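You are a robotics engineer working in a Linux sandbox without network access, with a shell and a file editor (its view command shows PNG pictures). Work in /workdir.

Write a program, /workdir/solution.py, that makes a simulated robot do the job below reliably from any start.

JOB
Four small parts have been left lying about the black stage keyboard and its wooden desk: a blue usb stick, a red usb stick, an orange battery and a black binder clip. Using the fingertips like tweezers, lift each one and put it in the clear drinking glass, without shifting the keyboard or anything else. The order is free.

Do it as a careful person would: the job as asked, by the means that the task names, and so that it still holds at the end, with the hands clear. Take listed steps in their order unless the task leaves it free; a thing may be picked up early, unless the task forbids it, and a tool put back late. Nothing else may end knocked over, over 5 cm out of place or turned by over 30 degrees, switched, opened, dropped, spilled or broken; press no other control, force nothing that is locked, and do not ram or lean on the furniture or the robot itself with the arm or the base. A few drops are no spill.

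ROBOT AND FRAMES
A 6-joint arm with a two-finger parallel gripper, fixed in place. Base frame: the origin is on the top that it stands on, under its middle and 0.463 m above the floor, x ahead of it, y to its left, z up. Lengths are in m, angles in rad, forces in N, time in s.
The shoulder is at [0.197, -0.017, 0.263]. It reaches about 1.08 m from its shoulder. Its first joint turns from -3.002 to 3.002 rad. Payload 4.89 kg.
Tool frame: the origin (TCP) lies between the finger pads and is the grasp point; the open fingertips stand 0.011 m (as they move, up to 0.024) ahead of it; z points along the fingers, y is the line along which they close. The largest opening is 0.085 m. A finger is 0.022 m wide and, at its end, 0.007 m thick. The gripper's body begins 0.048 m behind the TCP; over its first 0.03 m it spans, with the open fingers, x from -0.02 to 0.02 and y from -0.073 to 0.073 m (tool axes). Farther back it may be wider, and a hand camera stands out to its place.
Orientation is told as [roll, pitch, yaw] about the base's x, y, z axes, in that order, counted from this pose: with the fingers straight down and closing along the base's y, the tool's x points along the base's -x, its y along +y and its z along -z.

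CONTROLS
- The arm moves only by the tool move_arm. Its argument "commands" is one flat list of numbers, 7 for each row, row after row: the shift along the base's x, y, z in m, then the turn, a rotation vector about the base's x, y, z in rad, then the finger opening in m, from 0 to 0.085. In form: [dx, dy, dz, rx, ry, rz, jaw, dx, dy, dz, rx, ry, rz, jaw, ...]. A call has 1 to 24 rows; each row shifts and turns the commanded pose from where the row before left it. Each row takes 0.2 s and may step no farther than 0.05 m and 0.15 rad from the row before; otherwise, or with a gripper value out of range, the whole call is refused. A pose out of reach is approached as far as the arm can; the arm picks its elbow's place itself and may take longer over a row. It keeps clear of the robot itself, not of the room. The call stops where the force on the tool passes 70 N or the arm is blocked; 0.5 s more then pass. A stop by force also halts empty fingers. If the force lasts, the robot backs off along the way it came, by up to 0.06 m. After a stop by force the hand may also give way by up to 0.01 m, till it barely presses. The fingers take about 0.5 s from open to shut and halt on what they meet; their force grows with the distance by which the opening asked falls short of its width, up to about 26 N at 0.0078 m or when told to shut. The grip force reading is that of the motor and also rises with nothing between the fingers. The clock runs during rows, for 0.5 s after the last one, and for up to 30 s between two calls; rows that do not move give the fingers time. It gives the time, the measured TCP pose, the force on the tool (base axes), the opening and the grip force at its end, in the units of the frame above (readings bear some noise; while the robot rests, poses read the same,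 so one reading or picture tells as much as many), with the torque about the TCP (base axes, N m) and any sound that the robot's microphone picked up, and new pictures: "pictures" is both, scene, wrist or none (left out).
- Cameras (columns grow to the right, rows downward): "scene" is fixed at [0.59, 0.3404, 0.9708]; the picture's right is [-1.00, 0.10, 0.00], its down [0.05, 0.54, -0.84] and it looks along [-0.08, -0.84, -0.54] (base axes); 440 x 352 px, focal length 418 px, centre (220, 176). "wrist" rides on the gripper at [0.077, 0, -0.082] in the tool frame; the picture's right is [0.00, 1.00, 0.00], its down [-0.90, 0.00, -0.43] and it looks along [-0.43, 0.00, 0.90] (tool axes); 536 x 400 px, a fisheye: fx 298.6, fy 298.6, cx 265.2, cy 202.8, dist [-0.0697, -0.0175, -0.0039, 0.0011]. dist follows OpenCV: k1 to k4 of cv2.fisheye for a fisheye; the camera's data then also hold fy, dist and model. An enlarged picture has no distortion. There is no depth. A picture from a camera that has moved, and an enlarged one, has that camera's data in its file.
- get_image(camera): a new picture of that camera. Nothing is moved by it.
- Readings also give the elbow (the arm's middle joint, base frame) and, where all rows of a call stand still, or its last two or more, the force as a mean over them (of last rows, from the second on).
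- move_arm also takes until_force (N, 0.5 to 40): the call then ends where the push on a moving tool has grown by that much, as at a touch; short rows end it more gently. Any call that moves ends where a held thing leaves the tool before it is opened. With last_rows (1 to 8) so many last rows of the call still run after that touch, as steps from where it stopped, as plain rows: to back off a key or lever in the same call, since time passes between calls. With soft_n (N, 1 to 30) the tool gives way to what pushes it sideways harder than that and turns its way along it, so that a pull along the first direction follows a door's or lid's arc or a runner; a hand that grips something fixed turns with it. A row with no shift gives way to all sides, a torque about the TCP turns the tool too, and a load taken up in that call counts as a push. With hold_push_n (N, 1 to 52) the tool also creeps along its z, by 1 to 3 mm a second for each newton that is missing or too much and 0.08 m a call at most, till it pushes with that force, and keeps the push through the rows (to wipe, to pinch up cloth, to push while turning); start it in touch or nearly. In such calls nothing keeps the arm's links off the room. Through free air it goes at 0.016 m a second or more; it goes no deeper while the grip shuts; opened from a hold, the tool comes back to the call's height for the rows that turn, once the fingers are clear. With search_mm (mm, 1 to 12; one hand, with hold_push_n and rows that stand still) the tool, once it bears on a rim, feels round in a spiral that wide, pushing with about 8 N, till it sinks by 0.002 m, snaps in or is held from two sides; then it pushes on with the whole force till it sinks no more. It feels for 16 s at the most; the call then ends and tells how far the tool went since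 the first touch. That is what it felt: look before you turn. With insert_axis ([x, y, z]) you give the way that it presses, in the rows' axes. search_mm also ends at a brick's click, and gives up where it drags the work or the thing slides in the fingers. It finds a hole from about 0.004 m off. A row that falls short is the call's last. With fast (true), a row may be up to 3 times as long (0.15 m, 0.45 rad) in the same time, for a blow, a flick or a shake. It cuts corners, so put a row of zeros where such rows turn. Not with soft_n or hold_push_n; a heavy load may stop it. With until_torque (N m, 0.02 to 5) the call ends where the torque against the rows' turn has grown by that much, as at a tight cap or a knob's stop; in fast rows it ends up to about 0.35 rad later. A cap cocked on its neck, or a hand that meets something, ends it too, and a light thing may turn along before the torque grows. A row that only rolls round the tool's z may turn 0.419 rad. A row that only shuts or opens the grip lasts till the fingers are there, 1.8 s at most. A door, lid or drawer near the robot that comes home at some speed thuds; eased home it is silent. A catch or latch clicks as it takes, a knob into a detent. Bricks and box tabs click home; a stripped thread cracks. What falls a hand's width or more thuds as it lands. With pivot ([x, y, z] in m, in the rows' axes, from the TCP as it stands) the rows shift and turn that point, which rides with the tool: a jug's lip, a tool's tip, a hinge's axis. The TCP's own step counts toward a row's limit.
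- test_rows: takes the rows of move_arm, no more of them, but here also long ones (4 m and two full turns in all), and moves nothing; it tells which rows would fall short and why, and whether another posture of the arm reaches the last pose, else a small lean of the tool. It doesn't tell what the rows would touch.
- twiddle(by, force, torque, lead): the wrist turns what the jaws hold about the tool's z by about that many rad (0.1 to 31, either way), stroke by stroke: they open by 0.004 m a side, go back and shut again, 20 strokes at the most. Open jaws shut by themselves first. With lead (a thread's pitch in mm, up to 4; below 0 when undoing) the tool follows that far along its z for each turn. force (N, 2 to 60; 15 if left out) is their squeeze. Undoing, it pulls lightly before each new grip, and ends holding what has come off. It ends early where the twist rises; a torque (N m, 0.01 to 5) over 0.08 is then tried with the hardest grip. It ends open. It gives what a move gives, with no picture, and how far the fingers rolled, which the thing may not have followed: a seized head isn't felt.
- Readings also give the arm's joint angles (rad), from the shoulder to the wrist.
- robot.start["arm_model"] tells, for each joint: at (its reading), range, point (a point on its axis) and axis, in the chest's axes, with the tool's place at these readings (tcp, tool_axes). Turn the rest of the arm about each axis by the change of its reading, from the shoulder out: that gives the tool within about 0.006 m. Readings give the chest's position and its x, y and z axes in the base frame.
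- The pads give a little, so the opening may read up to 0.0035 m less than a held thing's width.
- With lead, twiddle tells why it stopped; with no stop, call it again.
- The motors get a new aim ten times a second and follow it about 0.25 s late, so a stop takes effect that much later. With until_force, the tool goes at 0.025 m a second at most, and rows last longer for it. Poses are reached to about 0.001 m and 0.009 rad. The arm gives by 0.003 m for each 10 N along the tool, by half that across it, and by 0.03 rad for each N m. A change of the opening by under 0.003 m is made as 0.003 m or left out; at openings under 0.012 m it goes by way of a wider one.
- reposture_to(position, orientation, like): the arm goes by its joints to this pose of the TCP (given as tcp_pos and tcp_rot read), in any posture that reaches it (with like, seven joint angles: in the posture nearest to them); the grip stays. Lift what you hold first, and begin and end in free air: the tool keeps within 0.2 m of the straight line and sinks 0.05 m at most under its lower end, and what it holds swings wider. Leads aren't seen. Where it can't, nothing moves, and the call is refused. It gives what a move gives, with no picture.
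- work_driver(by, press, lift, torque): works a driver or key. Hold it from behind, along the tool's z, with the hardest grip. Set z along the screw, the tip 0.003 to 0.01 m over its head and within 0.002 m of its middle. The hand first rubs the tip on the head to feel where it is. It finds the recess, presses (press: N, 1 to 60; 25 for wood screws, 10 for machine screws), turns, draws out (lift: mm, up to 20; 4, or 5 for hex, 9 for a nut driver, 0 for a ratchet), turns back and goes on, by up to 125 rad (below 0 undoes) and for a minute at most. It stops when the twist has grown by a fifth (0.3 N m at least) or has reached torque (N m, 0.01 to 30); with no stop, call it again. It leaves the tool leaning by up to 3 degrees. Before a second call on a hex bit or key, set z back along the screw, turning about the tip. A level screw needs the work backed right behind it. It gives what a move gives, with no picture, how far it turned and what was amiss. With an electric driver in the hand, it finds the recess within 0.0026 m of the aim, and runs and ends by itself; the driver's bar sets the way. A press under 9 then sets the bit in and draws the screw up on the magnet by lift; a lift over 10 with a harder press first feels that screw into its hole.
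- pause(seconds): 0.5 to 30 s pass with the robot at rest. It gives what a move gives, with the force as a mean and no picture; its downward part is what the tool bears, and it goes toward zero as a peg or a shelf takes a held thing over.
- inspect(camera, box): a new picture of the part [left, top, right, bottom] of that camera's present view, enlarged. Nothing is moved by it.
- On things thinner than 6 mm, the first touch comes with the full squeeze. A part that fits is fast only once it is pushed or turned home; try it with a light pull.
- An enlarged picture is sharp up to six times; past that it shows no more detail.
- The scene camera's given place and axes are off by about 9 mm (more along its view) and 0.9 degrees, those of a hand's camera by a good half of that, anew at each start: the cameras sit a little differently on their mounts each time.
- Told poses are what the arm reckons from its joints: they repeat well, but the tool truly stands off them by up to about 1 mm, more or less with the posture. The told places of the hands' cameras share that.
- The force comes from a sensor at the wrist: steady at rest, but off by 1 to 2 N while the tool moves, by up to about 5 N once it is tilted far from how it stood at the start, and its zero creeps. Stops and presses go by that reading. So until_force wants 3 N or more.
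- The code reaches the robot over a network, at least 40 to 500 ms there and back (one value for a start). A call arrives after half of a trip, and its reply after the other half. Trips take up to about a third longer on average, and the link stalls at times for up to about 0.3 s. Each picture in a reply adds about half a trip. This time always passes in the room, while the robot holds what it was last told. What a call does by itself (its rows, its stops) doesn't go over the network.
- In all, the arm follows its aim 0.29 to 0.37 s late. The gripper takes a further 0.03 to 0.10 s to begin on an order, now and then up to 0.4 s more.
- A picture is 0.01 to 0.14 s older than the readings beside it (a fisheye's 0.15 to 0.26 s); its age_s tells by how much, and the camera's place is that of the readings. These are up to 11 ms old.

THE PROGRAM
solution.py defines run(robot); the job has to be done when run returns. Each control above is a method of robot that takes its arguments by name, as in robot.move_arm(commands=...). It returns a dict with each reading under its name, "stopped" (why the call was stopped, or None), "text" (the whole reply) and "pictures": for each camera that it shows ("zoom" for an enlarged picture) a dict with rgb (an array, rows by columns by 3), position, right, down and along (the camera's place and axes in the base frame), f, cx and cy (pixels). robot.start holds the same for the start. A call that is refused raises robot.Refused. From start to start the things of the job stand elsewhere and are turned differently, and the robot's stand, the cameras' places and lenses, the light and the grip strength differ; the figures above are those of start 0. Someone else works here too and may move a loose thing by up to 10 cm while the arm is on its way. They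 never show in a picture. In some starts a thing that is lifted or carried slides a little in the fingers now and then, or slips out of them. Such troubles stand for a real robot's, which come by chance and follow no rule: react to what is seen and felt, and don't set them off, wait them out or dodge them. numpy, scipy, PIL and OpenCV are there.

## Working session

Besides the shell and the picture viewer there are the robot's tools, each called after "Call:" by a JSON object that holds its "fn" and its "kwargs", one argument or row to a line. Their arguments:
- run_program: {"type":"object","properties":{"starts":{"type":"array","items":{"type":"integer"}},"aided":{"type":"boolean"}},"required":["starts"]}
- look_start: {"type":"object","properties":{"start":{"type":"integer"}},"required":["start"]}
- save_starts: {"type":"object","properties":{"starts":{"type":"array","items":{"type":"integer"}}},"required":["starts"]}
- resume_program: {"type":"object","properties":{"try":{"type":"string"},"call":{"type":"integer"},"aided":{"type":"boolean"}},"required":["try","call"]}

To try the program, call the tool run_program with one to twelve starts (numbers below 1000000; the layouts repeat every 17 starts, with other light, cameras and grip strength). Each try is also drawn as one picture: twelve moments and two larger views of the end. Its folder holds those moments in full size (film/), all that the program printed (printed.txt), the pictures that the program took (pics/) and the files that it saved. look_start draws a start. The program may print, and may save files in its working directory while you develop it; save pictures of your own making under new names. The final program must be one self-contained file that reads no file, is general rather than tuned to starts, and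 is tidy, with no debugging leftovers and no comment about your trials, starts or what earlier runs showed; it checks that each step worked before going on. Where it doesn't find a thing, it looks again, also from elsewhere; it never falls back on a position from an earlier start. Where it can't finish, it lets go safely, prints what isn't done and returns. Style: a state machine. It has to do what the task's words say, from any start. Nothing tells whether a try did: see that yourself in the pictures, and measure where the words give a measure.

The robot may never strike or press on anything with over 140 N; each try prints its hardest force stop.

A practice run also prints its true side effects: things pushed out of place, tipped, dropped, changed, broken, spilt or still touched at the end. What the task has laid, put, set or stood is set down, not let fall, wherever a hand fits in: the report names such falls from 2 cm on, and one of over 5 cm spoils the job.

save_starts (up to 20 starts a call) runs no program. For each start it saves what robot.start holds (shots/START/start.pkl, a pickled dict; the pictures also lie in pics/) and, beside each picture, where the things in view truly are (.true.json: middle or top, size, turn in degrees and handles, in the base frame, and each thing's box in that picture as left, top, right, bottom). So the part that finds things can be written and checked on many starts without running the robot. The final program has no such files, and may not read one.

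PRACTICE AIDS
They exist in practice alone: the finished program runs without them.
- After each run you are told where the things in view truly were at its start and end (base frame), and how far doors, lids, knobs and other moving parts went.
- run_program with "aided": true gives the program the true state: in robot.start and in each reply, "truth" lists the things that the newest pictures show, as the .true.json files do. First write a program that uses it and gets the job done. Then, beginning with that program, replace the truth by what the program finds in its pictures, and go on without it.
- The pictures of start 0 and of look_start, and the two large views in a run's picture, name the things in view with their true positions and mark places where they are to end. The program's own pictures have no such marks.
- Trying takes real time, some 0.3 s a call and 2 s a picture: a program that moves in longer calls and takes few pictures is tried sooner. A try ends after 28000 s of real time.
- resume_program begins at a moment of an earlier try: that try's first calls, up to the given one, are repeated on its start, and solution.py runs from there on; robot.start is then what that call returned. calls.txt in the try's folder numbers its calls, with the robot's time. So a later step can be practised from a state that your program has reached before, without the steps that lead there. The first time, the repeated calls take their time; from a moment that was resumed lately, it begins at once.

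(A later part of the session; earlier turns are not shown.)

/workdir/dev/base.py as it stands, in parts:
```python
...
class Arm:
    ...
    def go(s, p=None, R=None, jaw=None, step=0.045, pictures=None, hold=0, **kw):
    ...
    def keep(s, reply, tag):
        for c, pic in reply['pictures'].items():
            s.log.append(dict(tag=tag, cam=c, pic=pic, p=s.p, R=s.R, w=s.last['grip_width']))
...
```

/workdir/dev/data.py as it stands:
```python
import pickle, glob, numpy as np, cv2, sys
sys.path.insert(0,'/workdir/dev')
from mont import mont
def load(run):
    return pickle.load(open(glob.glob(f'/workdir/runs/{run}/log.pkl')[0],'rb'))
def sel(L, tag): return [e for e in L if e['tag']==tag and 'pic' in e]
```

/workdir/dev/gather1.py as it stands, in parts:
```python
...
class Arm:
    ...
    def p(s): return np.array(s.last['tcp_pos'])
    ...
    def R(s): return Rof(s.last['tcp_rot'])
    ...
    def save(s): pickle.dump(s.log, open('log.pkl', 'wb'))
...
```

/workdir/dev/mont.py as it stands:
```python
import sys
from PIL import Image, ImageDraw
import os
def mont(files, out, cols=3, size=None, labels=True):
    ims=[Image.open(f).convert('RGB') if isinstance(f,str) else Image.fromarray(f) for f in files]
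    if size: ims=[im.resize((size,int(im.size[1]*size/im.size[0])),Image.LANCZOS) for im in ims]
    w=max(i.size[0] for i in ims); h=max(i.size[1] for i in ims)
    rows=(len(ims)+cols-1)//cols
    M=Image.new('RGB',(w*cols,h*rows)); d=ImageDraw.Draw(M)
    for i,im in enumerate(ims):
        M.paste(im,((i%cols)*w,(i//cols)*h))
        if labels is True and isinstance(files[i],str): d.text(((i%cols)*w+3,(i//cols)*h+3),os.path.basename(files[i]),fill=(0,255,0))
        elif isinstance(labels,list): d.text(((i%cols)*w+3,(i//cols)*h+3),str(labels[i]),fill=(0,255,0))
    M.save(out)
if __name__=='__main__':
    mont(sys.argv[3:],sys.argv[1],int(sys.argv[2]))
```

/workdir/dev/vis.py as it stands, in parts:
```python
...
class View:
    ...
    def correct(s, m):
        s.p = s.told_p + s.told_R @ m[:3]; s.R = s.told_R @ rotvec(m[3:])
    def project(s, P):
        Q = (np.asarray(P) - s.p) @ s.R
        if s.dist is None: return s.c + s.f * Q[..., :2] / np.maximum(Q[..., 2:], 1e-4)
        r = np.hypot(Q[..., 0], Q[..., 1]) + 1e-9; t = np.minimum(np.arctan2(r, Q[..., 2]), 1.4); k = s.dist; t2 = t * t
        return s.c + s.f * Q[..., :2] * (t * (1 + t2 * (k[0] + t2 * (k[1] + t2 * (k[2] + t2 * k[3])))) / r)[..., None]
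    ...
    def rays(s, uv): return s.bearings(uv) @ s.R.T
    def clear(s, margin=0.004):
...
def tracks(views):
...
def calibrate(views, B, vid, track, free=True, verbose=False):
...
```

Call:
{"fn": "run_program", "kwargs": {
  "starts": [6,8,9,10,13,14,15,19],
  "aided": true
}}

```text
start 6: the program ran to its end; ended at 162 s after 97 calls; force stops 0; side effects: none; picture: runs/005_start6/film.png
truly, at the start (base frame, m): usb stick middle [0.673, -0.275, 0.419], turned 135.0 degrees; drinking glass middle [0.514, -0.405, 0.345], turned -27.0 degrees; usb stick middle [0.79, -0.194, 0.401], turned 131.0 degrees; rechargeable battery middle [0.438, -0.651, 0.309], turned 135.0 degrees; binder clip middle [0.353, -0.514, 0.31], turned 134.0 degrees; highest c key middle [0.727, -0.194, 0.384], turned to -0.0 degrees (shut 0.0, open 2.0); white master button middle [0.592, -0.473, 0.552], slid to -0.0 (shut 0.0, open 0.002); very high a sharp key middle [0.731, -0.235, 0.396], turned to -0.0 degrees (shut 0.0, open 3.0); very high b key middle [0.748, -0.202, 0.384], turned to -0.0 degrees (shut 0.0, open 2.0); channel seven pan knob middle [0.658, -0.458, 0.544], turned to 135.0 degrees (shut 0.0, open 270.0); very high g sharp key middle [0.75, -0.253, 0.396], turned to -0.0 degrees (shut 0.0, open 3.0); channel seven bass knob middle [0.638, -0.477, 0.552], turned to 195.0 degrees (shut 0.0, open 270.0); channel seven treble knob middle [0.617, -0.496, 0.559], turned to 135.0 degrees (shut 0.0, open 270.0); very high a key middle [0.766, -0.22, 0.384], turned to -0.0 degrees (shut 0.0, open 2.0); very high f sharp key middle [0.769, -0.272, 0.396], turned to -0.0 degrees (shut 0.0, open 3.0); channel six pan knob middle [0.677, -0.478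, 0.544], turned to 135.0 degrees (shut 0.0, open 270.0)
truly, at the end (base frame, m): usb stick middle [0.525, -0.388, 0.323], turned -108.0 degrees; drinking glass middle [0.514, -0.405, 0.345], turned -27.0 degrees; usb stick middle [0.521, -0.4, 0.334], turned 25.0 degrees; rechargeable battery middle [0.505, -0.402, 0.325], turned 129.0 degrees; binder clip middle [0.511, -0.407, 0.318], turned 50.0 degrees; keyboard power switch middle [0.605, -0.293, 0.424], turned to 11.0 degrees (shut -11.0, open 11.0); channel seven bass knob middle [0.638, -0.477, 0.552], turned to 195.0 degrees (shut 0.0, open 270.0); channel seven treble knob middle [0.617, -0.496, 0.559], turned to 135.0 degrees (shut 0.0, open 270.0); channel seven pan knob middle [0.658, -0.458, 0.544], turned to 135.0 degrees (shut 0.0, open 270.0); controller stop button middle [0.68, -0.393, 0.52], slid to -0.0 (shut 0.0, open 0.002); controller record button middle [0.694, -0.379, 0.515], slid to -0.0 (shut 0.0, open 0.002); channel six bass knob middle [0.656, -0.497, 0.552], turned to 225.0 degrees (shut 0.0, open 270.0); channel six treble knob middle [0.636, -0.516, 0.559], turned to 165.0 degrees (shut 0.0, open 270.0); channel six pan knob middle [0.677, -0.478, 0.544], turned to 135.0 degrees (shut 0.0, open 270.0); fader controller stand middle [0.664, -0.56, 0.421], turned 135.0 degrees; channel five bass knob middle [0.675, -0.517, 0.552], turned to 135.0 degrees (shut 0.0, open 270.0)
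truly, parts that move: highest c key turns from 0 (shut) to 2 (open) degrees: -0 at the start, -0 to -0 on the way, -0 at the end; white master button slides from 0 (shut) to 2 (open) mm: -0 at the start, -0 to -0 on the way, -0 at the end; very high a sharp key turns from 0 (shut) to 3 (open) degrees: -0 at the start, -0 to -0 on the way, -0 at the end; very high b key turns from 0 (shut) to 2 (open) degrees: -0 at the start, -0 to -0 on the way, -0 at the end; channel seven pan knob turns from 0 (shut) to 270 (open) degrees: 135 at the start, 135 to 135 on the way, 135 at the end; very high g sharp key turns from 0 (shut) to 3 (open) degrees: -0 at the start, -0 to -0 on the way, -0 at the end; channel seven bass knob turns from 0 (shut) to 270 (open) degrees: 195 at the start, 195 to 195 on the way, 195 at the end; channel seven treble knob turns from 0 (shut) to 270 (open) degrees: 135 at the start, 135 to 135 on the way, 135 at the end

start 8: the program ran to its end; ended at 178 s after 112 calls; force stops 1, the hardest at 77 N; side effects: mixer tipped; mixer stand was pushed out of place; picture: runs/005_start8/film.png
truly, at the start (base frame, m): usb stick middle [0.673, -0.275, 0.419], turned 135.0 degrees; drinking glass middle [0.432, -0.487, 0.345], turned -4.0 degrees; usb stick middle [0.79, -0.194, 0.401], turned 131.0 degrees; rechargeable battery middle [0.438, -0.651, 0.309], turned 135.0 degrees; binder clip middle [0.342, -0.572, 0.31], turned -56.0 degrees; keyboard power switch middle [0.605, -0.293, 0.424], turned to 11.0 degrees (shut -11.0, open 11.0); channel seven treble knob middle [0.617, -0.496, 0.559], turned to 135.0 degrees (shut 0.0, open 270.0); channel seven bass knob middle [0.638, -0.477, 0.552], turned to 195.0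 degrees (shut 0.0, open 270.0); channel seven pan knob middle [0.658, -0.458, 0.544], turned to 135.0 degrees (shut 0.0, open 270.0); channel seven fader middle [0.676, -0.442, 0.536], slid to 0.06 (shut 0.0, open 0.06); channel six treble knob middle [0.636, -0.516, 0.559], turned to 165.0 degrees (shut 0.0, open 270.0); channel six bass knob middle [0.656, -0.497, 0.552], turned to 225.0 degrees (shut 0.0, open 270.0); channel six pan knob middle [0.677, -0.478, 0.544], turned to 135.0 degrees (shut 0.0, open 270.0); channel six fader middle [0.694, -0.462, 0.536], slid to 0.06 (shut 0.0, open 0.06)
truly, at the end (base frame, m): usb stick middle [0.532, -0.523, 0.331], turned 62.0 degrees; drinking glass middle [0.52, -0.524, 0.345], turned -9.0 degrees; usb stick middle [0.531, -0.508, 0.335], turned -125.0 degrees; rechargeable battery middle [0.527, -0.529, 0.322], turned 179.0 degrees; binder clip middle [0.513, -0.528, 0.318], turned -165.0 degrees; fader controller stand middle [0.7, -0.515, 0.459], turned 131.0 degrees; fader controller cord middle [0.766, -0.669, 0.436]; channel three treble knob middle [0.775, -0.49, 0.576], turned to 135.0 degrees (shut 0.0, open 270.0); fader controller middle [0.789, -0.424, 0.501], turned 130.0 degrees; channel two treble knob middle [0.792, -0.511, 0.576], turned to 165.0 degrees (shut 0.0, open 270.0); channel one treble knob middle [0.81, -0.532, 0.577], turned to 195.0 degrees (shut 0.0, open 270.0); fader controller plug middle [0.821, -0.57, 0.569], turned 39.0 degrees; usb hub cord middle [0.809, -0.657, 0.365]; usb hub middle [0.699, -0.792, 0.312], turned 153.0 degrees; very high d sharp key middle [0.802, -0.298, 0.389], turned to 2.9 degrees (shut 0.0, open 3.0); very high c sharp key middle [0.821, -0.318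, 0.396], turned to 0.3 degrees (shut 0.0, open 3.0)
truly, parts that move: keyboard power switch turns from -11 (shut) to 11 (open) degrees: 11 at the start, 11 to 11 on the way, 11 at the end; channel seven treble knob turns from 0 (shut) to 270 (open) degrees: 135 at the start, 135 to 135 on the way, 135 at the end; channel seven bass knob turns from 0 (shut) to 270 (open) degrees: 195 at the start, 195 to 195 on the way, 195 at the end; channel seven pan knob turns from 0 (shut) to 270 (open) degrees: 135 at the start, 135 to 135 on the way, 135 at the end; channel seven fader slides from 0 (shut) to 60 (open) mm: 60 at the start, 60 to 60 on the way, 60 at the end; channel six treble knob turns from 0 (shut) to 270 (open) degrees: 165 at the start, 165 to 165 on the way, 165 at the end; channel six bass knob turns from 0 (shut) to 270 (open) degrees: 225 at the start, 225 to 225 on the way, 225 at the end; channel six pan knob turns from 0 (shut) to 270 (open) degrees: 135 at the start, 135 to 135 on the way, 135 at the end
MOVED glass 53.4 [0.432, -0.487, 0.345] -4.0 -> [0.52, -0.524, 0.345] -9.0 0 tcp [ 0.3857 -0.5419  0.4407]
   slid clip 65.7 [-0.0067  0.0001  0.0202] 3 w 0.032 42.5
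  !! 104.0 heard: click, click
stopped 152.2 stopped in row 8: the held thing left the tool; the commande
  !! 152.2 heard: thud
  !! 152.2 stopped in row 8: the held thing left the tool; the commanded pose is now the measured one
   slid red 152.2 [0.0431 0.0492 0.1666] 88 w 0.0 34.8
LOST red
MOVED red 152.2 [0.533, -0.362, 0.313] -81.0 -> [0.53, -0.354, 0.306] -85.0 89 tcp [ 0.5629 -0.4203  0.4795]
stopped 167.5 stopped in row 4: the force on the tool passed its limit at 
   slid red 170.1 [0.005  0.0004 0.0227] 90 w 0.018 43.7

start 9: the program ran to its end; ended at 167 s after 97 calls; force stops 0; side effects: none; picture: runs/005_start9/film.png
truly, at the start (base frame, m): usb stick middle [0.673, -0.275, 0.419], turned 135.0 degrees; drinking glass middle [0.402, -0.503, 0.345], turned 166.0 degrees; usb stick middle [0.79, -0.194, 0.401], turned 131.0 degrees; rechargeable battery middle [0.438, -0.651, 0.309], turned 135.0 degrees; binder clip middle [0.28, -0.532, 0.31], turned 134.0 degrees; keyboard power switch middle [0.605, -0.293, 0.424], turned to 11.0 degrees (shut -11.0, open 11.0); controller play button middle [0.665, -0.407, 0.526], slid to -0.0 (shut 0.0, open 0.002); controller stop button middle [0.68, -0.393, 0.52], slid to -0.0 (shut 0.0, open 0.002); channel seven bass knob middle [0.638, -0.477, 0.552], turned to 195.0 degrees (shut 0.0, open 270.0); controller record button middle [0.694, -0.379, 0.515], slid to -0.0 (shut 0.0, open 0.002); channel six treble knob middle [0.636, -0.516, 0.559], turned to 165.0 degrees (shut 0.0, open 270.0)
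truly, at the end (base frame, m): usb stick middle [0.416, -0.486, 0.326], turned -101.0 degrees; drinking glass middle [0.402, -0.503, 0.345], turned 166.0 degrees; usb stick middle [0.405, -0.488, 0.329], turned -99.0 degrees; rechargeable battery middle [0.393, -0.501, 0.328], turned 133.0 degrees; binder clip middle [0.398, -0.498, 0.318], turned 44.0 degrees; channel six treble knob middle [0.636, -0.516, 0.559], turned to 165.0 degrees (shut 0.0, open 270.0); channel six bass knob middle [0.656, -0.497, 0.552], turned to 225.0 degrees (shut 0.0, open 270.0); channel five treble knob middle [0.654, -0.536, 0.559], turned to 195.0 degrees (shut 0.0, open 270.0); fader controller stand middle [0.664, -0.56, 0.421], turned 135.0 degrees; channel five bass knob middle [0.675, -0.517, 0.552], turned to 135.0 degrees (shut 0.0, open 270.0); channel four treble knob middle [0.673, -0.556, 0.559], turned to 225.0 degrees (shut 0.0, open 270.0); channel four bass knob middle [0.694, -0.537, 0.552], turned to 165.0 degrees (shut 0.0, open 270.0); fader controller middle [0.722, -0.49, 0.519], turned 133.0 degrees; channel two treble knob middle [0.71, -0.597, 0.559], turned to 165.0 degrees (shut 0.0, open 270.0); channel one treble knob middle [0.729, -0.617, 0.559], turned to 195.0 degrees (shut 0.0, open 270.0); fader controller plug middle [0.746, -0.65, 0.545], turned 43.0 degrees
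truly, parts that move: keyboard power switch turns from -11 (shut) to 11 (open) degrees: 11 at the start, 11 to 11 on the way, 11 at the end; controller play button slides from 0 (shut) to 2 (open) mm: -0 at the start, -0 to -0 on the way, -0 at the end; controller stop button slides from 0 (shut) to 2 (open) mm: -0 at the start, -0 to -0 on the way, -0 at the end; channel seven bass knob turns from 0 (shut) to 270 (open) degrees: 195 at the start, 195 to 195 on the way, 195 at the end; controller record button slides from 0 (shut) to 2 (open) mm: -0 at the start, -0 to -0 on the way, -0 at the end; channel six treble knob turns from 0 (shut) to 270 (open) degrees: 165 at the start, 165 to 165 on the way, 165 at the end; channel six bass knob turns from 0 (shut) to 270 (open) degrees: 225 at the start, 225 to 225 on the way, 225 at the end; channel five treble knob turns from 0 (shut) to 270 (open) degrees: 195 at the start, 195 to 195 on the way, 195 at the end

start 10: the program ran to its end; ended at 152 s after 97 calls; force stops 0; side effects: none; picture: runs/005_start10/film.png
truly, at the start (base frame, m): usb stick middle [0.673, -0.346, 0.419], turned 135.0 degrees; drinking glass middle [0.436, -0.482, 0.345], turned 113.0 degrees; usb stick middle [0.79, -0.264, 0.401], turned 131.0 degrees; rechargeable battery middle [0.438, -0.721, 0.309], turned 135.0 degrees; binder clip middle [0.312, -0.644, 0.31], turned -130.0 degrees; keyboard power switch middle [0.605, -0.363, 0.424], turned to 11.0 degrees (shut -11.0, open 11.0); highest c key middle [0.727, -0.264, 0.384], turned to -0.0 degrees (shut 0.0, open 2.0); very high a sharp key middle [0.731, -0.305, 0.396], turned to -0.0 degrees (shut 0.0, open 3.0); very high b key middle [0.748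, -0.273, 0.384], turned to -0.0 degrees (shut 0.0, open 2.0); very high g sharp key middle [0.75, -0.324, 0.396], turned to -0.0 degrees (shut 0.0, open 3.0); very high a key middle [0.766, -0.29, 0.384], turned to -0.0 degrees (shut 0.0, open 2.0); controller stop button middle [0.68, -0.463, 0.52], slid to -0.0 (shut 0.0, open 0.002); controller play button middle [0.665, -0.477, 0.526], slid to -0.0 (shut 0.0, open 0.002); very high g key middle [0.784, -0.308, 0.384], turned to -0.0 degrees (shut 0.0, open 2.0); very high f sharp key middle [0.769, -0.343, 0.396], turned to -0.0 degrees (shut 0.0, open 3.0)
truly, at the end (base frame, m): usb stick middle [0.451, -0.47, 0.322], turned -141.0 degrees; drinking glass middle [0.436, -0.482, 0.345], turned 113.0 degrees; usb stick middle [0.442, -0.484, 0.332], turned 78.0 degrees; rechargeable battery middle [0.437, -0.493, 0.327], turned 153.0 degrees; binder clip middle [0.441, -0.486, 0.318], turned -135.0 degrees; keyboard power switch middle [0.605, -0.363, 0.424], turned to 11.0 degrees (shut -11.0, open 11.0); channel seven treble knob middle [0.617, -0.566, 0.559], turned to 135.0 degrees (shut 0.0, open 270.0); channel seven bass knob middle [0.638, -0.547, 0.552], turned to 195.0 degrees (shut 0.0, open 270.0); controller play button middle [0.665, -0.477, 0.526], slid to -0.0 (shut 0.0, open 0.002); channel seven pan knob middle [0.658, -0.528, 0.544], turned to 135.0 degrees (shut 0.0, open 270.0); channel six treble knob middle [0.636, -0.587, 0.559], turned to 165.0 degrees (shut 0.0, open 270.0); controller stop button middle [0.68, -0.463, 0.52], slid to -0.0 (shut 0.0, open 0.002); channel six bass knob middle [0.656, -0.568, 0.552], turned to 225.0 degrees (shut 0.0, open 270.0); channel six pan knob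 middle [0.677, -0.549, 0.544], turned to 135.0 degrees (shut 0.0, open 270.0); controller record button middle [0.694, -0.45, 0.515], slid to -0.0 (shut 0.0, open 0.002); channel five treble knob middle [0.654, -0.607, 0.559], turned to 195.0 degrees (shut 0.0, open 270.0)
truly, parts that move: keyboard power switch turns from -11 (shut) to 11 (open) degrees: 11 at the start, 11 to 11 on the way, 11 at the end; highest c key turns from 0 (shut) to 2 (open) degrees: -0 at the start, -0 to -0 on the way, -0 at the end; very high a sharp key turns from 0 (shut) to 3 (open) degrees: -0 at the start, -0 to -0 on the way, -0 at the end; very high b key turns from 0 (shut) to 2 (open) degrees: -0 at the start, -0 to -0 on the way, -0 at the end; very high g sharp key turns from 0 (shut) to 3 (open) degrees: -0 at the start, -0 to -0 on the way, -0 at the end; very high a key turns from 0 (shut) to 2 (open) degrees: -0 at the start, -0 to -0 on the way, -0 at the end; controller stop button slides from 0 (shut) to 2 (open) mm: -0 at the start, -0 to -0 on the way, -0 at the end; controller play button slides from 0 (shut) to 2 (open) mm: -0 at the start, -0 to -0 on the way, -0 at the end
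   slid blue 109.3 [0.0011 0.0001 0.025 ] 97 w 0.018 31.6

start 13: the program ran to its end; ended at 160 s after 97 calls; force stops 0; side effects: none; picture: runs/005_start13/film.png
truly, at the start (base frame, m): usb stick middle [0.673, -0.275, 0.419], turned 135.0 degrees; drinking glass middle [0.489, -0.398, 0.345], turned -111.0 degrees; usb stick middle [0.79, -0.194, 0.401], turned 131.0 degrees; rechargeable battery middle [0.438, -0.651, 0.309], turned 135.0 degrees; binder clip middle [0.346, -0.503, 0.31], turned 80.0 degrees; keyboard power switch middle [0.605, -0.293, 0.424], turned to 11.0 degrees (shut -11.0, open 11.0); controller record button middle [0.694, -0.379, 0.515], slid to -0.0 (shut 0.0, open 0.002); channel seven bass knob middle [0.638, -0.477, 0.552], turned to 195.0 degrees (shut 0.0, open 270.0); channel seven pan knob middle [0.658, -0.458, 0.544], turned to 135.0 degrees (shut 0.0, open 270.0); channel seven treble knob middle [0.617, -0.496, 0.559], turned to 135.0 degrees (shut 0.0, open 270.0); channel six bass knob middle [0.656, -0.497, 0.552], turned to 225.0 degrees (shut 0.0, open 270.0); channel six pan knob middle [0.677, -0.478, 0.544], turned to 135.0 degrees (shut 0.0, open 270.0); channel six treble knob middle [0.636, -0.516, 0.559], turned to 165.0 degrees (shut 0.0, open 270.0); channel seven mute button middle [0.737, -0.384, 0.507], slid to -0.0 (shut 0.0, open 0.002); channel seven solo button middle [0.749, -0.374, 0.503], slid to -0.0 (shut 0.0, open 0.002); very high a sharp key middle [0.731, -0.235, 0.396], turned to -0.0 degrees (shut 0.0, open 3.0)
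truly, at the end (base frame, m): usb stick middle [0.472, -0.411, 0.325], turned -168.0 degrees; drinking glass middle [0.489, -0.398, 0.345], turned -111.0 degrees; usb stick middle [0.477, -0.408, 0.33], turned -169.0 degrees; rechargeable battery middle [0.485, -0.389, 0.326], turned 134.0 degrees; binder clip middle [0.487, -0.397, 0.318], turned 44.0 degrees; keyboard power switch middle [0.605, -0.293, 0.424], turned to 11.0 degrees (shut -11.0, open 11.0); channel seven treble knob middle [0.617, -0.496, 0.559], turned to 135.0 degrees (shut 0.0, open 270.0); channel seven bass knob middle [0.638, -0.477, 0.552], turned to 195.0 degrees (shut 0.0, open 270.0); channel seven pan knob middle [0.658, -0.458, 0.544], turned to 135.0 degrees (shut 0.0, open 270.0); channel six treble knob middle [0.636, -0.516, 0.559], turned to 165.0 degrees (shut 0.0, open 270.0); channel six bass knob middle [0.656, -0.497, 0.552], turned to 225.0 degrees (shut 0.0, open 270.0); channel six pan knob middle [0.677, -0.478, 0.544], turned to 135.0 degrees (shut 0.0, open 270.0); fader controller stand middle [0.664, -0.56, 0.421], turned 135.0 degrees; channel five treble knob middle [0.654, -0.536, 0.559], turned to 195.0 degrees (shut 0.0, open 270.0); channel five bass knob middle [0.675, -0.517, 0.552], turned to 135.0 degrees (shut 0.0, open 270.0); channel five pan knob middle [0.695, -0.498, 0.544], turned to 135.0 degrees (shut 0.0, open 270.0)
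truly, parts that move: keyboard power switch turns from -11 (shut) to 11 (open) degrees: 11 at the start, 11 to 11 on the way, 11 at the end; controller record button slides from 0 (shut) to 2 (open) mm: -0 at the start, -0 to -0 on the way, -0 at the end; channel seven bass knob turns from 0 (shut) to 270 (open) degrees: 195 at the start, 195 to 195 on the way, 195 at the end; channel seven pan knob turns from 0 (shut) to 270 (open) degrees: 135 at the start, 135 to 135 on the way, 135 at the end; channel seven treble knob turns from 0 (shut) to 270 (open) degrees: 135 at the start, 135 to 135 on the way, 135 at the end; channel six bass knob turns from 0 (shut) to 270 (open) degrees: 225 at the start, 225 to 225 on the way, 225 at the end; channel six pan knob turns from 0 (shut) to 270 (open) degrees: 135 at the start, 135 to 135 on the way, 135 at the end; channel six treble knob turns from 0 (shut) to 270 (open) degrees: 165 at the start, 165 to 165 on the way, 165 at the end
   slid blue 121.0 [-0.0007  0.0005  0.0249] 97 w 0.0179 40.8

start 14: the program ran to its end; ended at 166 s after 105 calls; force stops 0; side effects: none; picture: runs/005_start14/film.png
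truly, at the start (base frame, m): usb stick middle [0.673, -0.275, 0.419], turned 135.0 degrees; drinking glass middle [0.535, -0.358, 0.345], turned 149.0 degrees; usb stick middle [0.79, -0.194, 0.401], turned 131.0 degrees; rechargeable battery middle [0.438, -0.651, 0.309], turned 135.0 degrees; binder clip middle [0.301, -0.544, 0.31], turned 58.0 degrees; keyboard power switch middle [0.605, -0.293, 0.424], turned to 11.0 degrees (shut -11.0, open 11.0)
truly, at the end (base frame, m): usb stick middle [0.517, -0.369, 0.319], turned -45.0 degrees; drinking glass middle [0.535, -0.358, 0.345], turned 149.0 degrees; usb stick middle [0.536, -0.359, 0.34], turned 45.0 degrees; binder clip middle [0.532, -0.355, 0.318], turned 49.0 degrees; keyboard power switch middle [0.605, -0.293, 0.424], turned to 11.0 degrees (shut -11.0, open 11.0); channel seven fader middle [0.676, -0.442, 0.536], slid to 0.06 (shut 0.0, open 0.06); channel seven bass knob middle [0.638, -0.477, 0.552], turned to 195.0 degrees (shut 0.0, open 270.0); channel seven treble knob middle [0.617, -0.496, 0.559], turned to 135.0 degrees (shut 0.0, open 270.0); channel six pan knob middle [0.677, -0.478, 0.544], turned to 135.0 degrees (shut 0.0, open 270.0); channel six fader middle [0.694, -0.462, 0.536], slid to 0.06 (shut 0.0, open 0.06); channel six bass knob middle [0.656, -0.497, 0.552], turned to 225.0 degrees (shut 0.0, open 270.0); fader controller stand middle [0.664, -0.56, 0.421], turned 135.0 degrees; channel five bass knob middle [0.675, -0.517, 0.552], turned to 135.0 degrees (shut 0.0, open 270.0); fader controller middle [0.722, -0.49, 0.519], turned 133.0 degrees; very high a sharp key middle [0.731, -0.235, 0.396], turned to -0.0 degrees (shut 0.0, open 3.0); very high g sharp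 key middle [0.75, -0.253, 0.396], turned to -0.0 degrees (shut 0.0, open 3.0)
truly, parts that move: keyboard power switch turns from -11 (shut) to 11 (open) degrees: 11 at the start, 11 to 11 on the way, 11 at the end; highest c key turns from 0 (shut) to 2 (open) degrees: -0 at the start, -0 to -0 on the way, -0 at the end; very high b key turns from 0 (shut) to 2 (open) degrees: -0 at the start, -0 to -0 on the way, -0 at the end; very high a sharp key turns from 0 (shut) to 3 (open) degrees: -0 at the start, -0 to -0 on the way, -0 at the end; very high a key turns from 0 (shut) to 2 (open) degrees: -0 at the start, -0 to -0 on the way, -0 at the end; very high g sharp key turns from 0 (shut) to 3 (open) degrees: -0 at the start, -0 to -0 on the way, -0 at the end; white master button slides from 0 (shut) to 2 (open) mm: -0 at the start, -0 to -0 on the way, -0 at the end; channel seven treble knob turns from 0 (shut) to 270 (open) degrees: 135 at the start, 135 to 135 on the way, 135 at the end
MOVED clip 54.8 [0.301, -0.544, 0.31] 58.0 -> [0.379, -0.518, 0.31] 76.0 0 tcp [ 0.307  -0.5478  0.3588]

start 15: the program ran to its end; ended at 154 s after 97 calls; force stops 0; side effects: none; picture: runs/005_start15/film.png
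truly, at the start (base frame, m): usb stick middle [0.673, -0.275, 0.419], turned 135.0 degrees; drinking glass middle [0.499, -0.39, 0.345], turned -14.0 degrees; usb stick middle [0.79, -0.194, 0.401], turned 131.0 degrees; rechargeable battery middle [0.438, -0.651, 0.309], turned 135.0 degrees; binder clip middle [0.291, -0.536, 0.31], turned -101.0 degrees; white master button middle [0.592, -0.473, 0.552], slid to -0.0 (shut 0.0, open 0.002); highest c key middle [0.727, -0.194, 0.384], turned to -0.0 degrees (shut 0.0, open 2.0); very high a sharp key middle [0.731, -0.235, 0.396], turned to -0.0 degrees (shut 0.0, open 3.0); channel seven pan knob middle [0.658, -0.458, 0.544], turned to 135.0 degrees (shut 0.0, open 270.0); channel seven bass knob middle [0.638, -0.477, 0.552], turned to 195.0 degrees (shut 0.0, open 270.0); very high b key middle [0.748, -0.202, 0.384], turned to -0.0 degrees (shut 0.0, open 2.0); channel seven treble knob middle [0.617, -0.496, 0.559], turned to 135.0 degrees (shut 0.0, open 270.0); very high g sharp key middle [0.75, -0.253, 0.396], turned to -0.0 degrees (shut 0.0, open 3.0); very high a key middle [0.766, -0.22, 0.384], turned to -0.0 degrees (shut 0.0, open 2.0); channel six pan knob middle [0.677, -0.478, 0.544], turned to 135.0 degrees (shut 0.0, open 270.0); channel six bass knob middle [0.656, -0.497, 0.552], turned to 225.0 degrees (shut 0.0, open 270.0)
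truly, at the end (base frame, m): usb stick middle [0.516, -0.383, 0.326], turned 111.0 degrees; drinking glass middle [0.499, -0.39, 0.345], turned -14.0 degrees; usb stick middle [0.502, -0.393, 0.339], turned 45.0 degrees; binder clip middle [0.506, -0.388, 0.318], turned -134.0 degrees; keyboard power switch middle [0.605, -0.293, 0.424], turned to 11.0 degrees (shut -11.0, open 11.0); controller stop button middle [0.68, -0.393, 0.52], slid to -0.0 (shut 0.0, open 0.002); controller record button middle [0.694, -0.379, 0.515], slid to -0.0 (shut 0.0, open 0.002); fader controller stand middle [0.664, -0.56, 0.421], turned 135.0 degrees; fader controller middle [0.722, -0.49, 0.519], turned 133.0 degrees; very high a sharp key middle [0.731, -0.235, 0.396], turned to -0.0 degrees (shut 0.0, open 3.0); very high g sharp key middle [0.75, -0.253, 0.396], turned to -0.0 degrees (shut 0.0, open 3.0); very high f sharp key middle [0.769, -0.272, 0.396], turned to -0.0 degrees (shut 0.0, open 3.0); highest c key middle [0.727, -0.194, 0.384], turned to -0.0 degrees (shut 0.0, open 2.0); very high d sharp key middle [0.798, -0.302, 0.396], turned to -0.0 degrees (shut 0.0, open 3.0); very high b key middle [0.748, -0.202, 0.384], turned to -0.0 degrees (shut 0.0, open 2.0); very high a key middle [0.766, -0.22, 0.384], turned to -0.0 degrees (shut 0.0, open 2.0)
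truly, parts that move: white master button slides from 0 (shut) to 2 (open) mm: -0 at the start, -0 to -0 on the way, -0 at the end; highest c key turns from 0 (shut) to 2 (open) degrees: -0 at the start, -0 to -0 on the way, -0 at the end; very high a sharp key turns from 0 (shut) to 3 (open) degrees: -0 at the start, -0 to -0 on the way, -0 at the end; channel seven pan knob turns from 0 (shut) to 270 (open) degrees: 135 at the start, 135 to 135 on the way, 135 at the end; channel seven bass knob turns from 0 (shut) to 270 (open) degrees: 195 at the start, 195 to 195 on the way, 195 at the end; very high b key turns from 0 (shut) to 2 (open) degrees: -0 at the start, -0 to -0 on the way, -0 at the end; channel seven treble knob turns from 0 (shut) to 270 (open) degrees: 135 at the start, 135 to 135 on the way, 135 at the end; very high g sharp key turns from 0 (shut) to 3 (open) degrees: -0 at the start, -0 to -0 on the way, -0 at the end

start 19: the program ran to its end; ended at 158 s after 97 calls; force stops 0; side effects: none; picture: runs/005_start19/film.png
truly, at the start (base frame, m): usb stick middle [0.673, -0.275, 0.419], turned 135.0 degrees; drinking glass middle [0.528, -0.385, 0.345], turned 15.0 degrees; usb stick middle [0.79, -0.194, 0.401], turned 131.0 degrees; rechargeable battery middle [0.438, -0.651, 0.309], turned 135.0 degrees; binder clip middle [0.349, -0.469, 0.31], turned 137.0 degrees; white master button middle [0.592, -0.473, 0.552], slid to -0.0 (shut 0.0, open 0.002); keyboard power switch middle [0.605, -0.293, 0.424], turned to 11.0 degrees (shut -11.0, open 11.0); channel seven treble knob middle [0.617, -0.496, 0.559], turned to 135.0 degrees (shut 0.0, open 270.0); channel seven bass knob middle [0.638, -0.477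, 0.552], turned to 195.0 degrees (shut 0.0, open 270.0); controller play button middle [0.665, -0.407, 0.526], slid to -0.0 (shut 0.0, open 0.002); channel seven pan knob middle [0.658, -0.458, 0.544], turned to 135.0 degrees (shut 0.0, open 270.0); controller stop button middle [0.68, -0.393, 0.52], slid to -0.0 (shut 0.0, open 0.002); channel six treble knob middle [0.636, -0.516, 0.559], turned to 165.0 degrees (shut 0.0, open 270.0); channel seven fader middle [0.676, -0.442, 0.536], slid to 0.06 (shut 0.0, open 0.06); channel six bass knob middle [0.656, -0.497, 0.552], turned to 225.0 degrees (shut 0.0, open 270.0); controller record button middle [0.694, -0.379, 0.515], slid to -0.0 (shut 0.0, open 0.002)
truly, at the end (base frame, m): usb stick middle [0.549, -0.375, 0.319], turned 21.0 degrees; drinking glass middle [0.528, -0.385, 0.345], turned 15.0 degrees; usb stick middle [0.541, -0.382, 0.33], turned 170.0 degrees; rechargeable battery middle [0.53, -0.396, 0.327], turned 139.0 degrees; binder clip middle [0.532, -0.391, 0.318], turned -144.0 degrees; keyboard power switch middle [0.605, -0.293, 0.424], turned to 11.0 degrees (shut -11.0, open 11.0); white master button middle [0.592, -0.473, 0.552], slid to -0.0 (shut 0.0, open 0.002); controller play button middle [0.665, -0.407, 0.526], slid to -0.0 (shut 0.0, open 0.002); controller stop button middle [0.68, -0.393, 0.52], slid to -0.0 (shut 0.0, open 0.002); channel seven bass knob middle [0.638, -0.477, 0.552], turned to 195.0 degrees (shut 0.0, open 270.0); channel seven pan knob middle [0.658, -0.458, 0.544], turned to 135.0 degrees (shut 0.0, open 270.0); channel seven treble knob middle [0.617, -0.496, 0.559], turned to 135.0 degrees (shut 0.0, open 270.0); controller record button middle [0.694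, -0.379, 0.515], slid to -0.0 (shut 0.0, open 0.002); channel seven fader middle [0.676, -0.442, 0.536], slid to 0.06 (shut 0.0, open 0.06); channel six bass knob middle [0.656, -0.497, 0.552], turned to 225.0 degrees (shut 0.0, open 270.0); channel six pan knob middle [0.677, -0.478, 0.544], turned to 135.0 degrees (shut 0.0, open 270.0)
truly, parts that move: white master button slides from 0 (shut) to 2 (open) mm: -0 at the start, -0 to -0 on the way, -0 at the end; keyboard power switch turns from -11 (shut) to 11 (open) degrees: 11 at the start, 11 to 11 on the way, 11 at the end; channel seven treble knob turns from 0 (shut) to 270 (open) degrees: 135 at the start, 135 to 135 on the way, 135 at the end; channel seven bass knob turns from 0 (shut) to 270 (open) degrees: 195 at the start, 195 to 195 on the way, 195 at the end; controller play button slides from 0 (shut) to 2 (open) mm: -0 at the start, -0 to -0 on the way, -0 at the end; channel seven pan knob turns from 0 (shut) to 270 (open) degrees: 135 at the start, 135 to 135 on the way, 135 at the end; controller stop button slides from 0 (shut) to 2 (open) mm: -0 at the start, -0 to -0 on the way, -0 at the end; channel six treble knob turns from 0 (shut) to 270 (open) degrees: 165 at the start, 165 to 165 on the way, 165 at the end
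```

```bash
cd /workdir; cp solution.py dev/gather2.py
python3 -c "
import sys; sys.path.insert(0,'dev')
from data import *
L=load('005_start6'); T=sel(L,'top'); mont([e['pic']['rgb'] for e in [sel(L,'survey')[4],T[0],T[3],T[4],T[6],sel(L,'calib')[1]]],'pics/a.png',3)
"
```

```text
(no output)
```

View /workdir/pics/a.png

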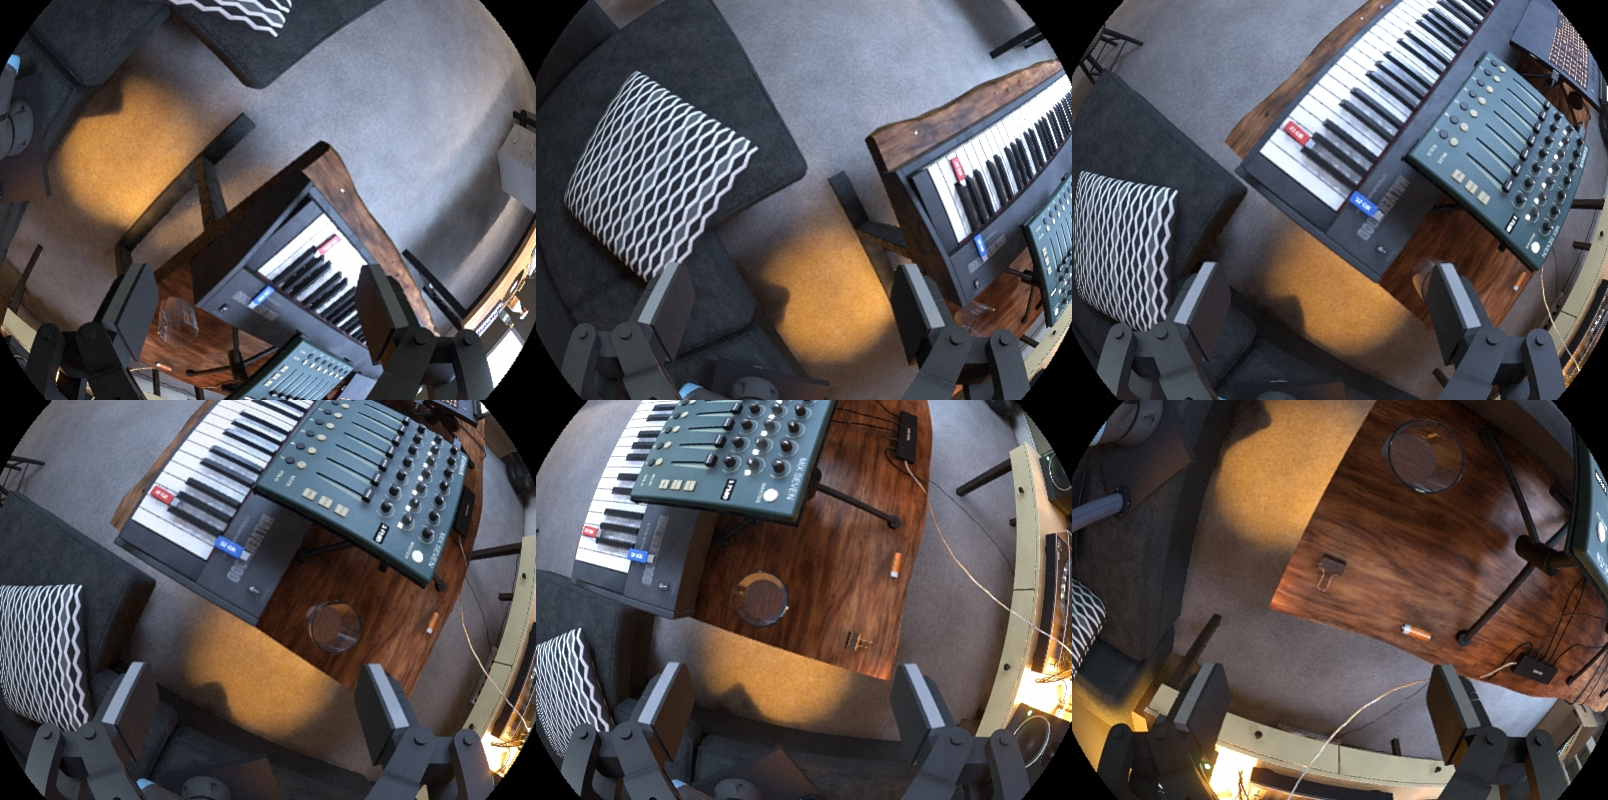

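```bash
cd /workdir; cat >> dev/vis.py <<'EOF'

def sweep(ref, others, zs, step=2):
    h, w = ref.rgb.shape[:2]
    yy, xx = np.mgrid[0:h:step, 0:w:step]; D = ref.rays(np.stack([xx, yy], -1))
    slope = (D / np.minimum(D[..., 2:], -0.2)).astype(np.float32)
    def grey(v): return cv2.GaussianBlur(np.sqrt(v.rgb.astype(np.float32).mean(2)), (0, 0), 1.0)
    box = lambda a: cv2.blur(a, (7, 7))
    A = grey(ref)[::step, ::step].copy(); mA = box(A); sA = box(A * A) - mA * mA
    G = [grey(v) for v in others]; M = [v.clear(0.006) for v in others]
    S = []
    for z in zs:
        P = (ref.p + slope * (z - ref.p[2]))[::2, ::2]; sc = []
        for v, g, m in zip(others, G, M):
            uv = cv2.warpAffine(v.project(P).astype(np.float32), np.array([[2., 0, 0], [0, 2., 0]]), A.shape[::-1], borderMode=cv2.BORDER_REPLICATE)
            B = cv2.remap(g, uv, None, cv2.INTER_LINEAR); ok = cv2.remap(m, uv, None, cv2.INTER_NEAREST)
            mB = box(B); n = (box(A * B) - mA * mB) / np.sqrt((sA + 0.003) * (box(B * B) - mB * mB + 0.003))
            sc.append(np.where(ok > 0, n, 0))
        a = np.zeros_like(A); b = a.copy()
        for n in sc: b = np.maximum(b, np.minimum(a, n)); a = np.maximum(a, n)
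        S.append((a + b) / 2)
    S = np.array(S); k = np.clip(S.argmax(0), 1, len(zs) - 2); at = lambda k: np.take_along_axis(S, k[None], 0)[0]
    best = at(k); sub = np.clip((at(k + 1) - at(k - 1)) / (2 * np.maximum(2 * best - at(k + 1) - at(k - 1), 1e-4)), -.5, .5)
    z = np.interp(k + sub, np.arange(len(zs)), zs)
    ok = (best > 0.7) & (ref.clear(0.006)[::step, ::step] > 0) & (D[..., 2] < -0.4)
    return ref.p + slope * (z - ref.p[2])[..., None], ok

def cloud(views):
    maps = []
    for v in views:
        near = sorted((o for o in views if o is not v), key=lambda o: np.linalg.norm(o.p - v.p) + 0.1 * np.linalg.norm(o.R[:, 2] - v.R[:, 2]))[:4]
        zs = v.p[2] - 1 / np.linspace(1 / (v.p[2] + 0.5), 1 / 0.17, 110)
        maps.append(sweep(v, near, zs))
    out = []; col = []
    for v, (P, ok) in zip(views, maps):
        Q = P[ok]; votes = np.zeros(len(Q)); against = np.zeros(len(Q))
        for o, (Po, oko) in zip(views, maps):
            if o is v: continue
            uv = np.rint(o.project(Q) / 2).astype(int); ins = (uv >= 0).all(1) & (uv < oko.shape[::-1]).all(1); uv[~ins] = 0
            seen = ins & oko[uv[:, 1], uv[:, 0]]; dz = Q[:, 2] - Po[uv[:, 1], uv[:, 0], 2]
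            votes += seen & (np.abs(dz) < 0.004 + 0.02 * (v.p[2] - Q[:, 2])**2); against += seen & (dz > 0.03)
        k = (votes >= 2) & (votes > against)
        out.append(Q[k]); col.append(v.rgb[::2, ::2][ok][k])
    return np.vstack(out), np.vstack(col)
EOF
cat > dev/t2.py <<'EOF'
from data import *; import vis, time; from vis import *
np.set_printoptions(suppress=True, linewidth=200)
ims=[]; side=[]
for s in (6,10,15,19):
    L=load(f'005_start{s}'); View.mount=np.zeros(6)
    V=[View(e['pic'],e['p'],e['R'],e['w']) for e in sel(L,'survey')+sel(L,'top')+sel(L,'calib')]
    t=time.time(); m,X=calibrate(V,*tracks(V),verbose=True); [v.correct(m) for v in V]; z=X[:,2]; d=z[np.abs(z-0.302)<0.008]; print(np.median(d), time.time()-t)
    t=time.time(); pts,col=cloud(V); print(time.time()-t,len(pts)); np.save(f'/tmp/cloud{s}.npy',pts)
    u=(pts[:,0]+pts[:,1])/2**.5; v=(pts[:,0]-pts[:,1])/2**.5
    H=np.full((200,200),-1.0); i=((v-0.4)/0.004).astype(int); j=((u+0.3)/0.004).astype(int); k=(i>=0)&(i<200)&(j>=0)&(j<200)
    np.maximum.at(H,(i[k],j[k]),pts[k,2])
    im=cv2.applyColorMap(np.clip((H-0.25)/0.35*255,0,255).astype(np.uint8),cv2.COLORMAP_TURBO)[...,::-1].copy(); im[H==-1]=0
    ims.append(cv2.resize(im,None,fx=2,fy=2,interpolation=cv2.INTER_NEAREST))
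    S=np.zeros((400,400,3),np.uint8); r=((0.75-pts[:,2])/0.002).astype(int); j=((u+0.3)/0.002).astype(int); k=(r>=0)&(r<400)&(j>=0)&(j<400)&(v<0.95); S[r[k],j[k]]=np.clip(col[k]*1.5+40,0,255); side.append(S[:250])
mont(ims+side,'/workdir/pics/a.png',4)
EOF
cd dev; python3 t2.py
```

```text
  rigid [ 4.1 -2.6  0.5 -2.2  3.7 -0.3] tracks 610 rms 0.38
  free  [ 4.  -2.4  0.4 -2.2  3.8 -0. ] rms 0.357 dev [0.16 0.09 0.2  0.31 0.33 0.3 ]
0.3017381389239098 4.873895883560181
15.349214315414429 378423
  rigid [ 5.7 -0.4  4.1 -5.8  1.3  0.6] tracks 549 rms 0.401
  free  [ 5.5 -0.4  3.9 -6.   1.6  0.5] rms 0.373 dev [0.14 0.12 0.27 0.36 0.35 0.42]
0.3014956584804797 4.399617433547974
15.63825249671936 362084
  rigid [ -0.8  -0.9  -9.4   0.3   7.1 -11.3] tracks 537 rms 0.431
  free  [ -0.9  -1.2  -8.8   0.1   7.2 -11.1] rms 0.406 dev [0.09 0.13 0.15 0.37 0.32 0.41]
0.301422584577097 5.1974663734436035
16.020716667175293 346815
  rigid [ 0.3 -7.3 14.2  5.5 -1.2 -3.7] tracks 641 rms 0.39
  free  [ 0.2 -7.  14.   5.5 -1.1 -3.8] rms 0.359 dev [0.11 0.18 0.33 0.44 0.38 0.21]
0.30073063261814686 3.881551742553711
14.717191457748413 386293
```

View /workdir/pics/a.png

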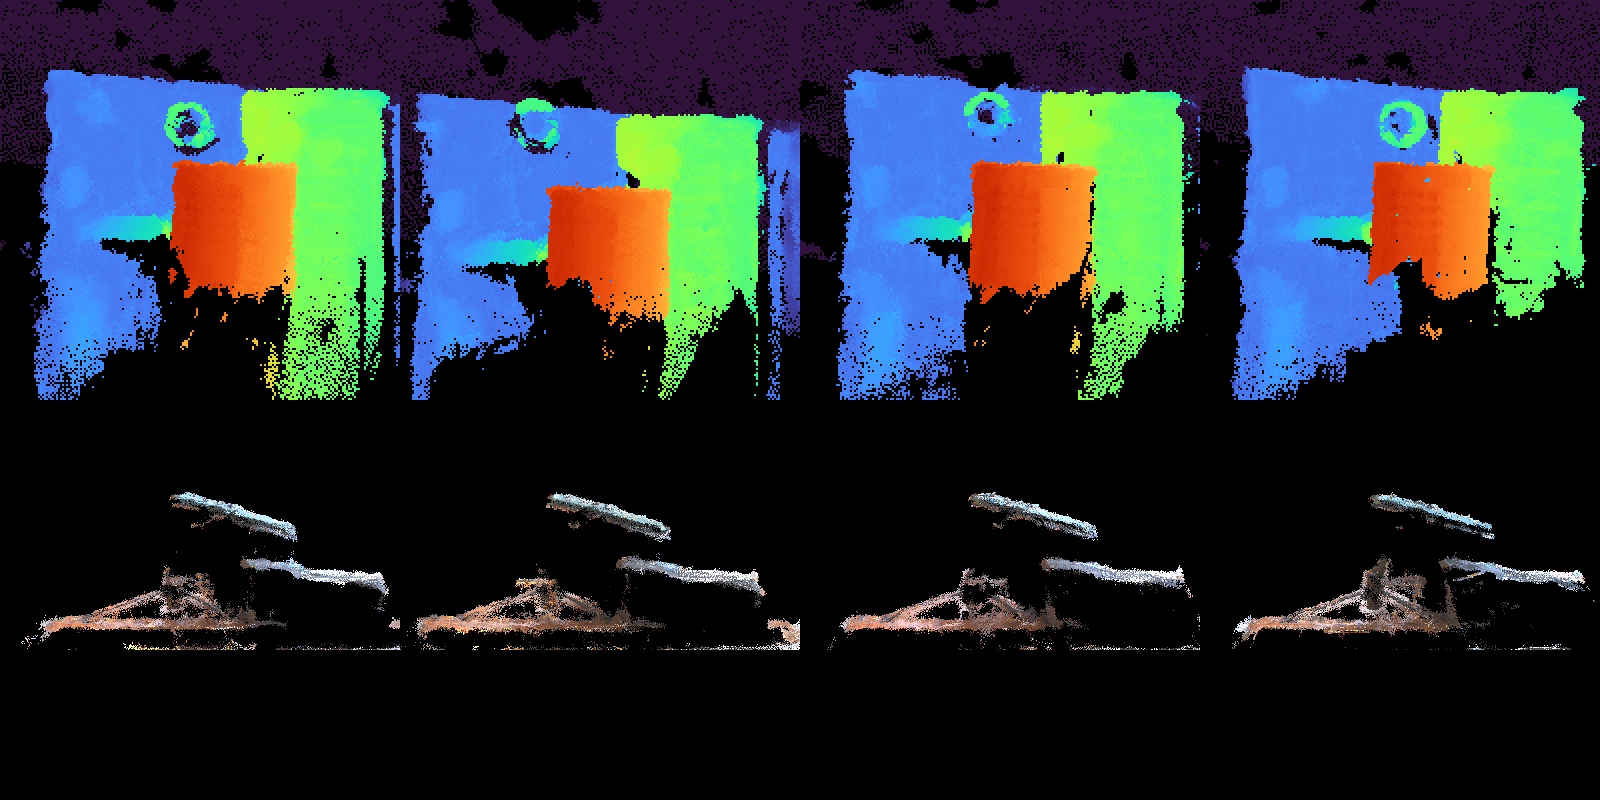

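```bash
cd /workdir; cat dev/base.py > solution.py; cat >> solution.py <<'EOF'
def run(robot):
    a = Arm(robot); sc = robot.start['pictures']['scene']
    a.go([0.3, -0.42, 0.62]); P = np.array([0.50, -0.13, 0.50])
    a.go([0.5, -0.13, 0.62])
    z = sc['down']; 
    for x, jaw in ((-sc['right'], 0.032), (sc['along'], 0.032), (sc['along'], 0.085)):
        x = x * (-1 if x is not sc['along'] else 1)
        x = x - z * (x @ z); x /= np.linalg.norm(x); R = np.array([x, np.cross(z, x), z]).T
        a.go(P, R, jaw=jaw, hold=3); r = a.go(P, R, hold=2)
        uv = project(sc, P - 0.13 * z)[0]
        r = robot.inspect(camera='scene', box=[int(max(0, uv[0] - 130)), int(max(0, uv[1] - 130)), int(uv[0] + 130), int(uv[1] + 130)]); a.keep(r, 'hand'); a.log[-1]['q'] = a.last['joint angles']
    a.save()
EOF
```

```text
(no output)
```

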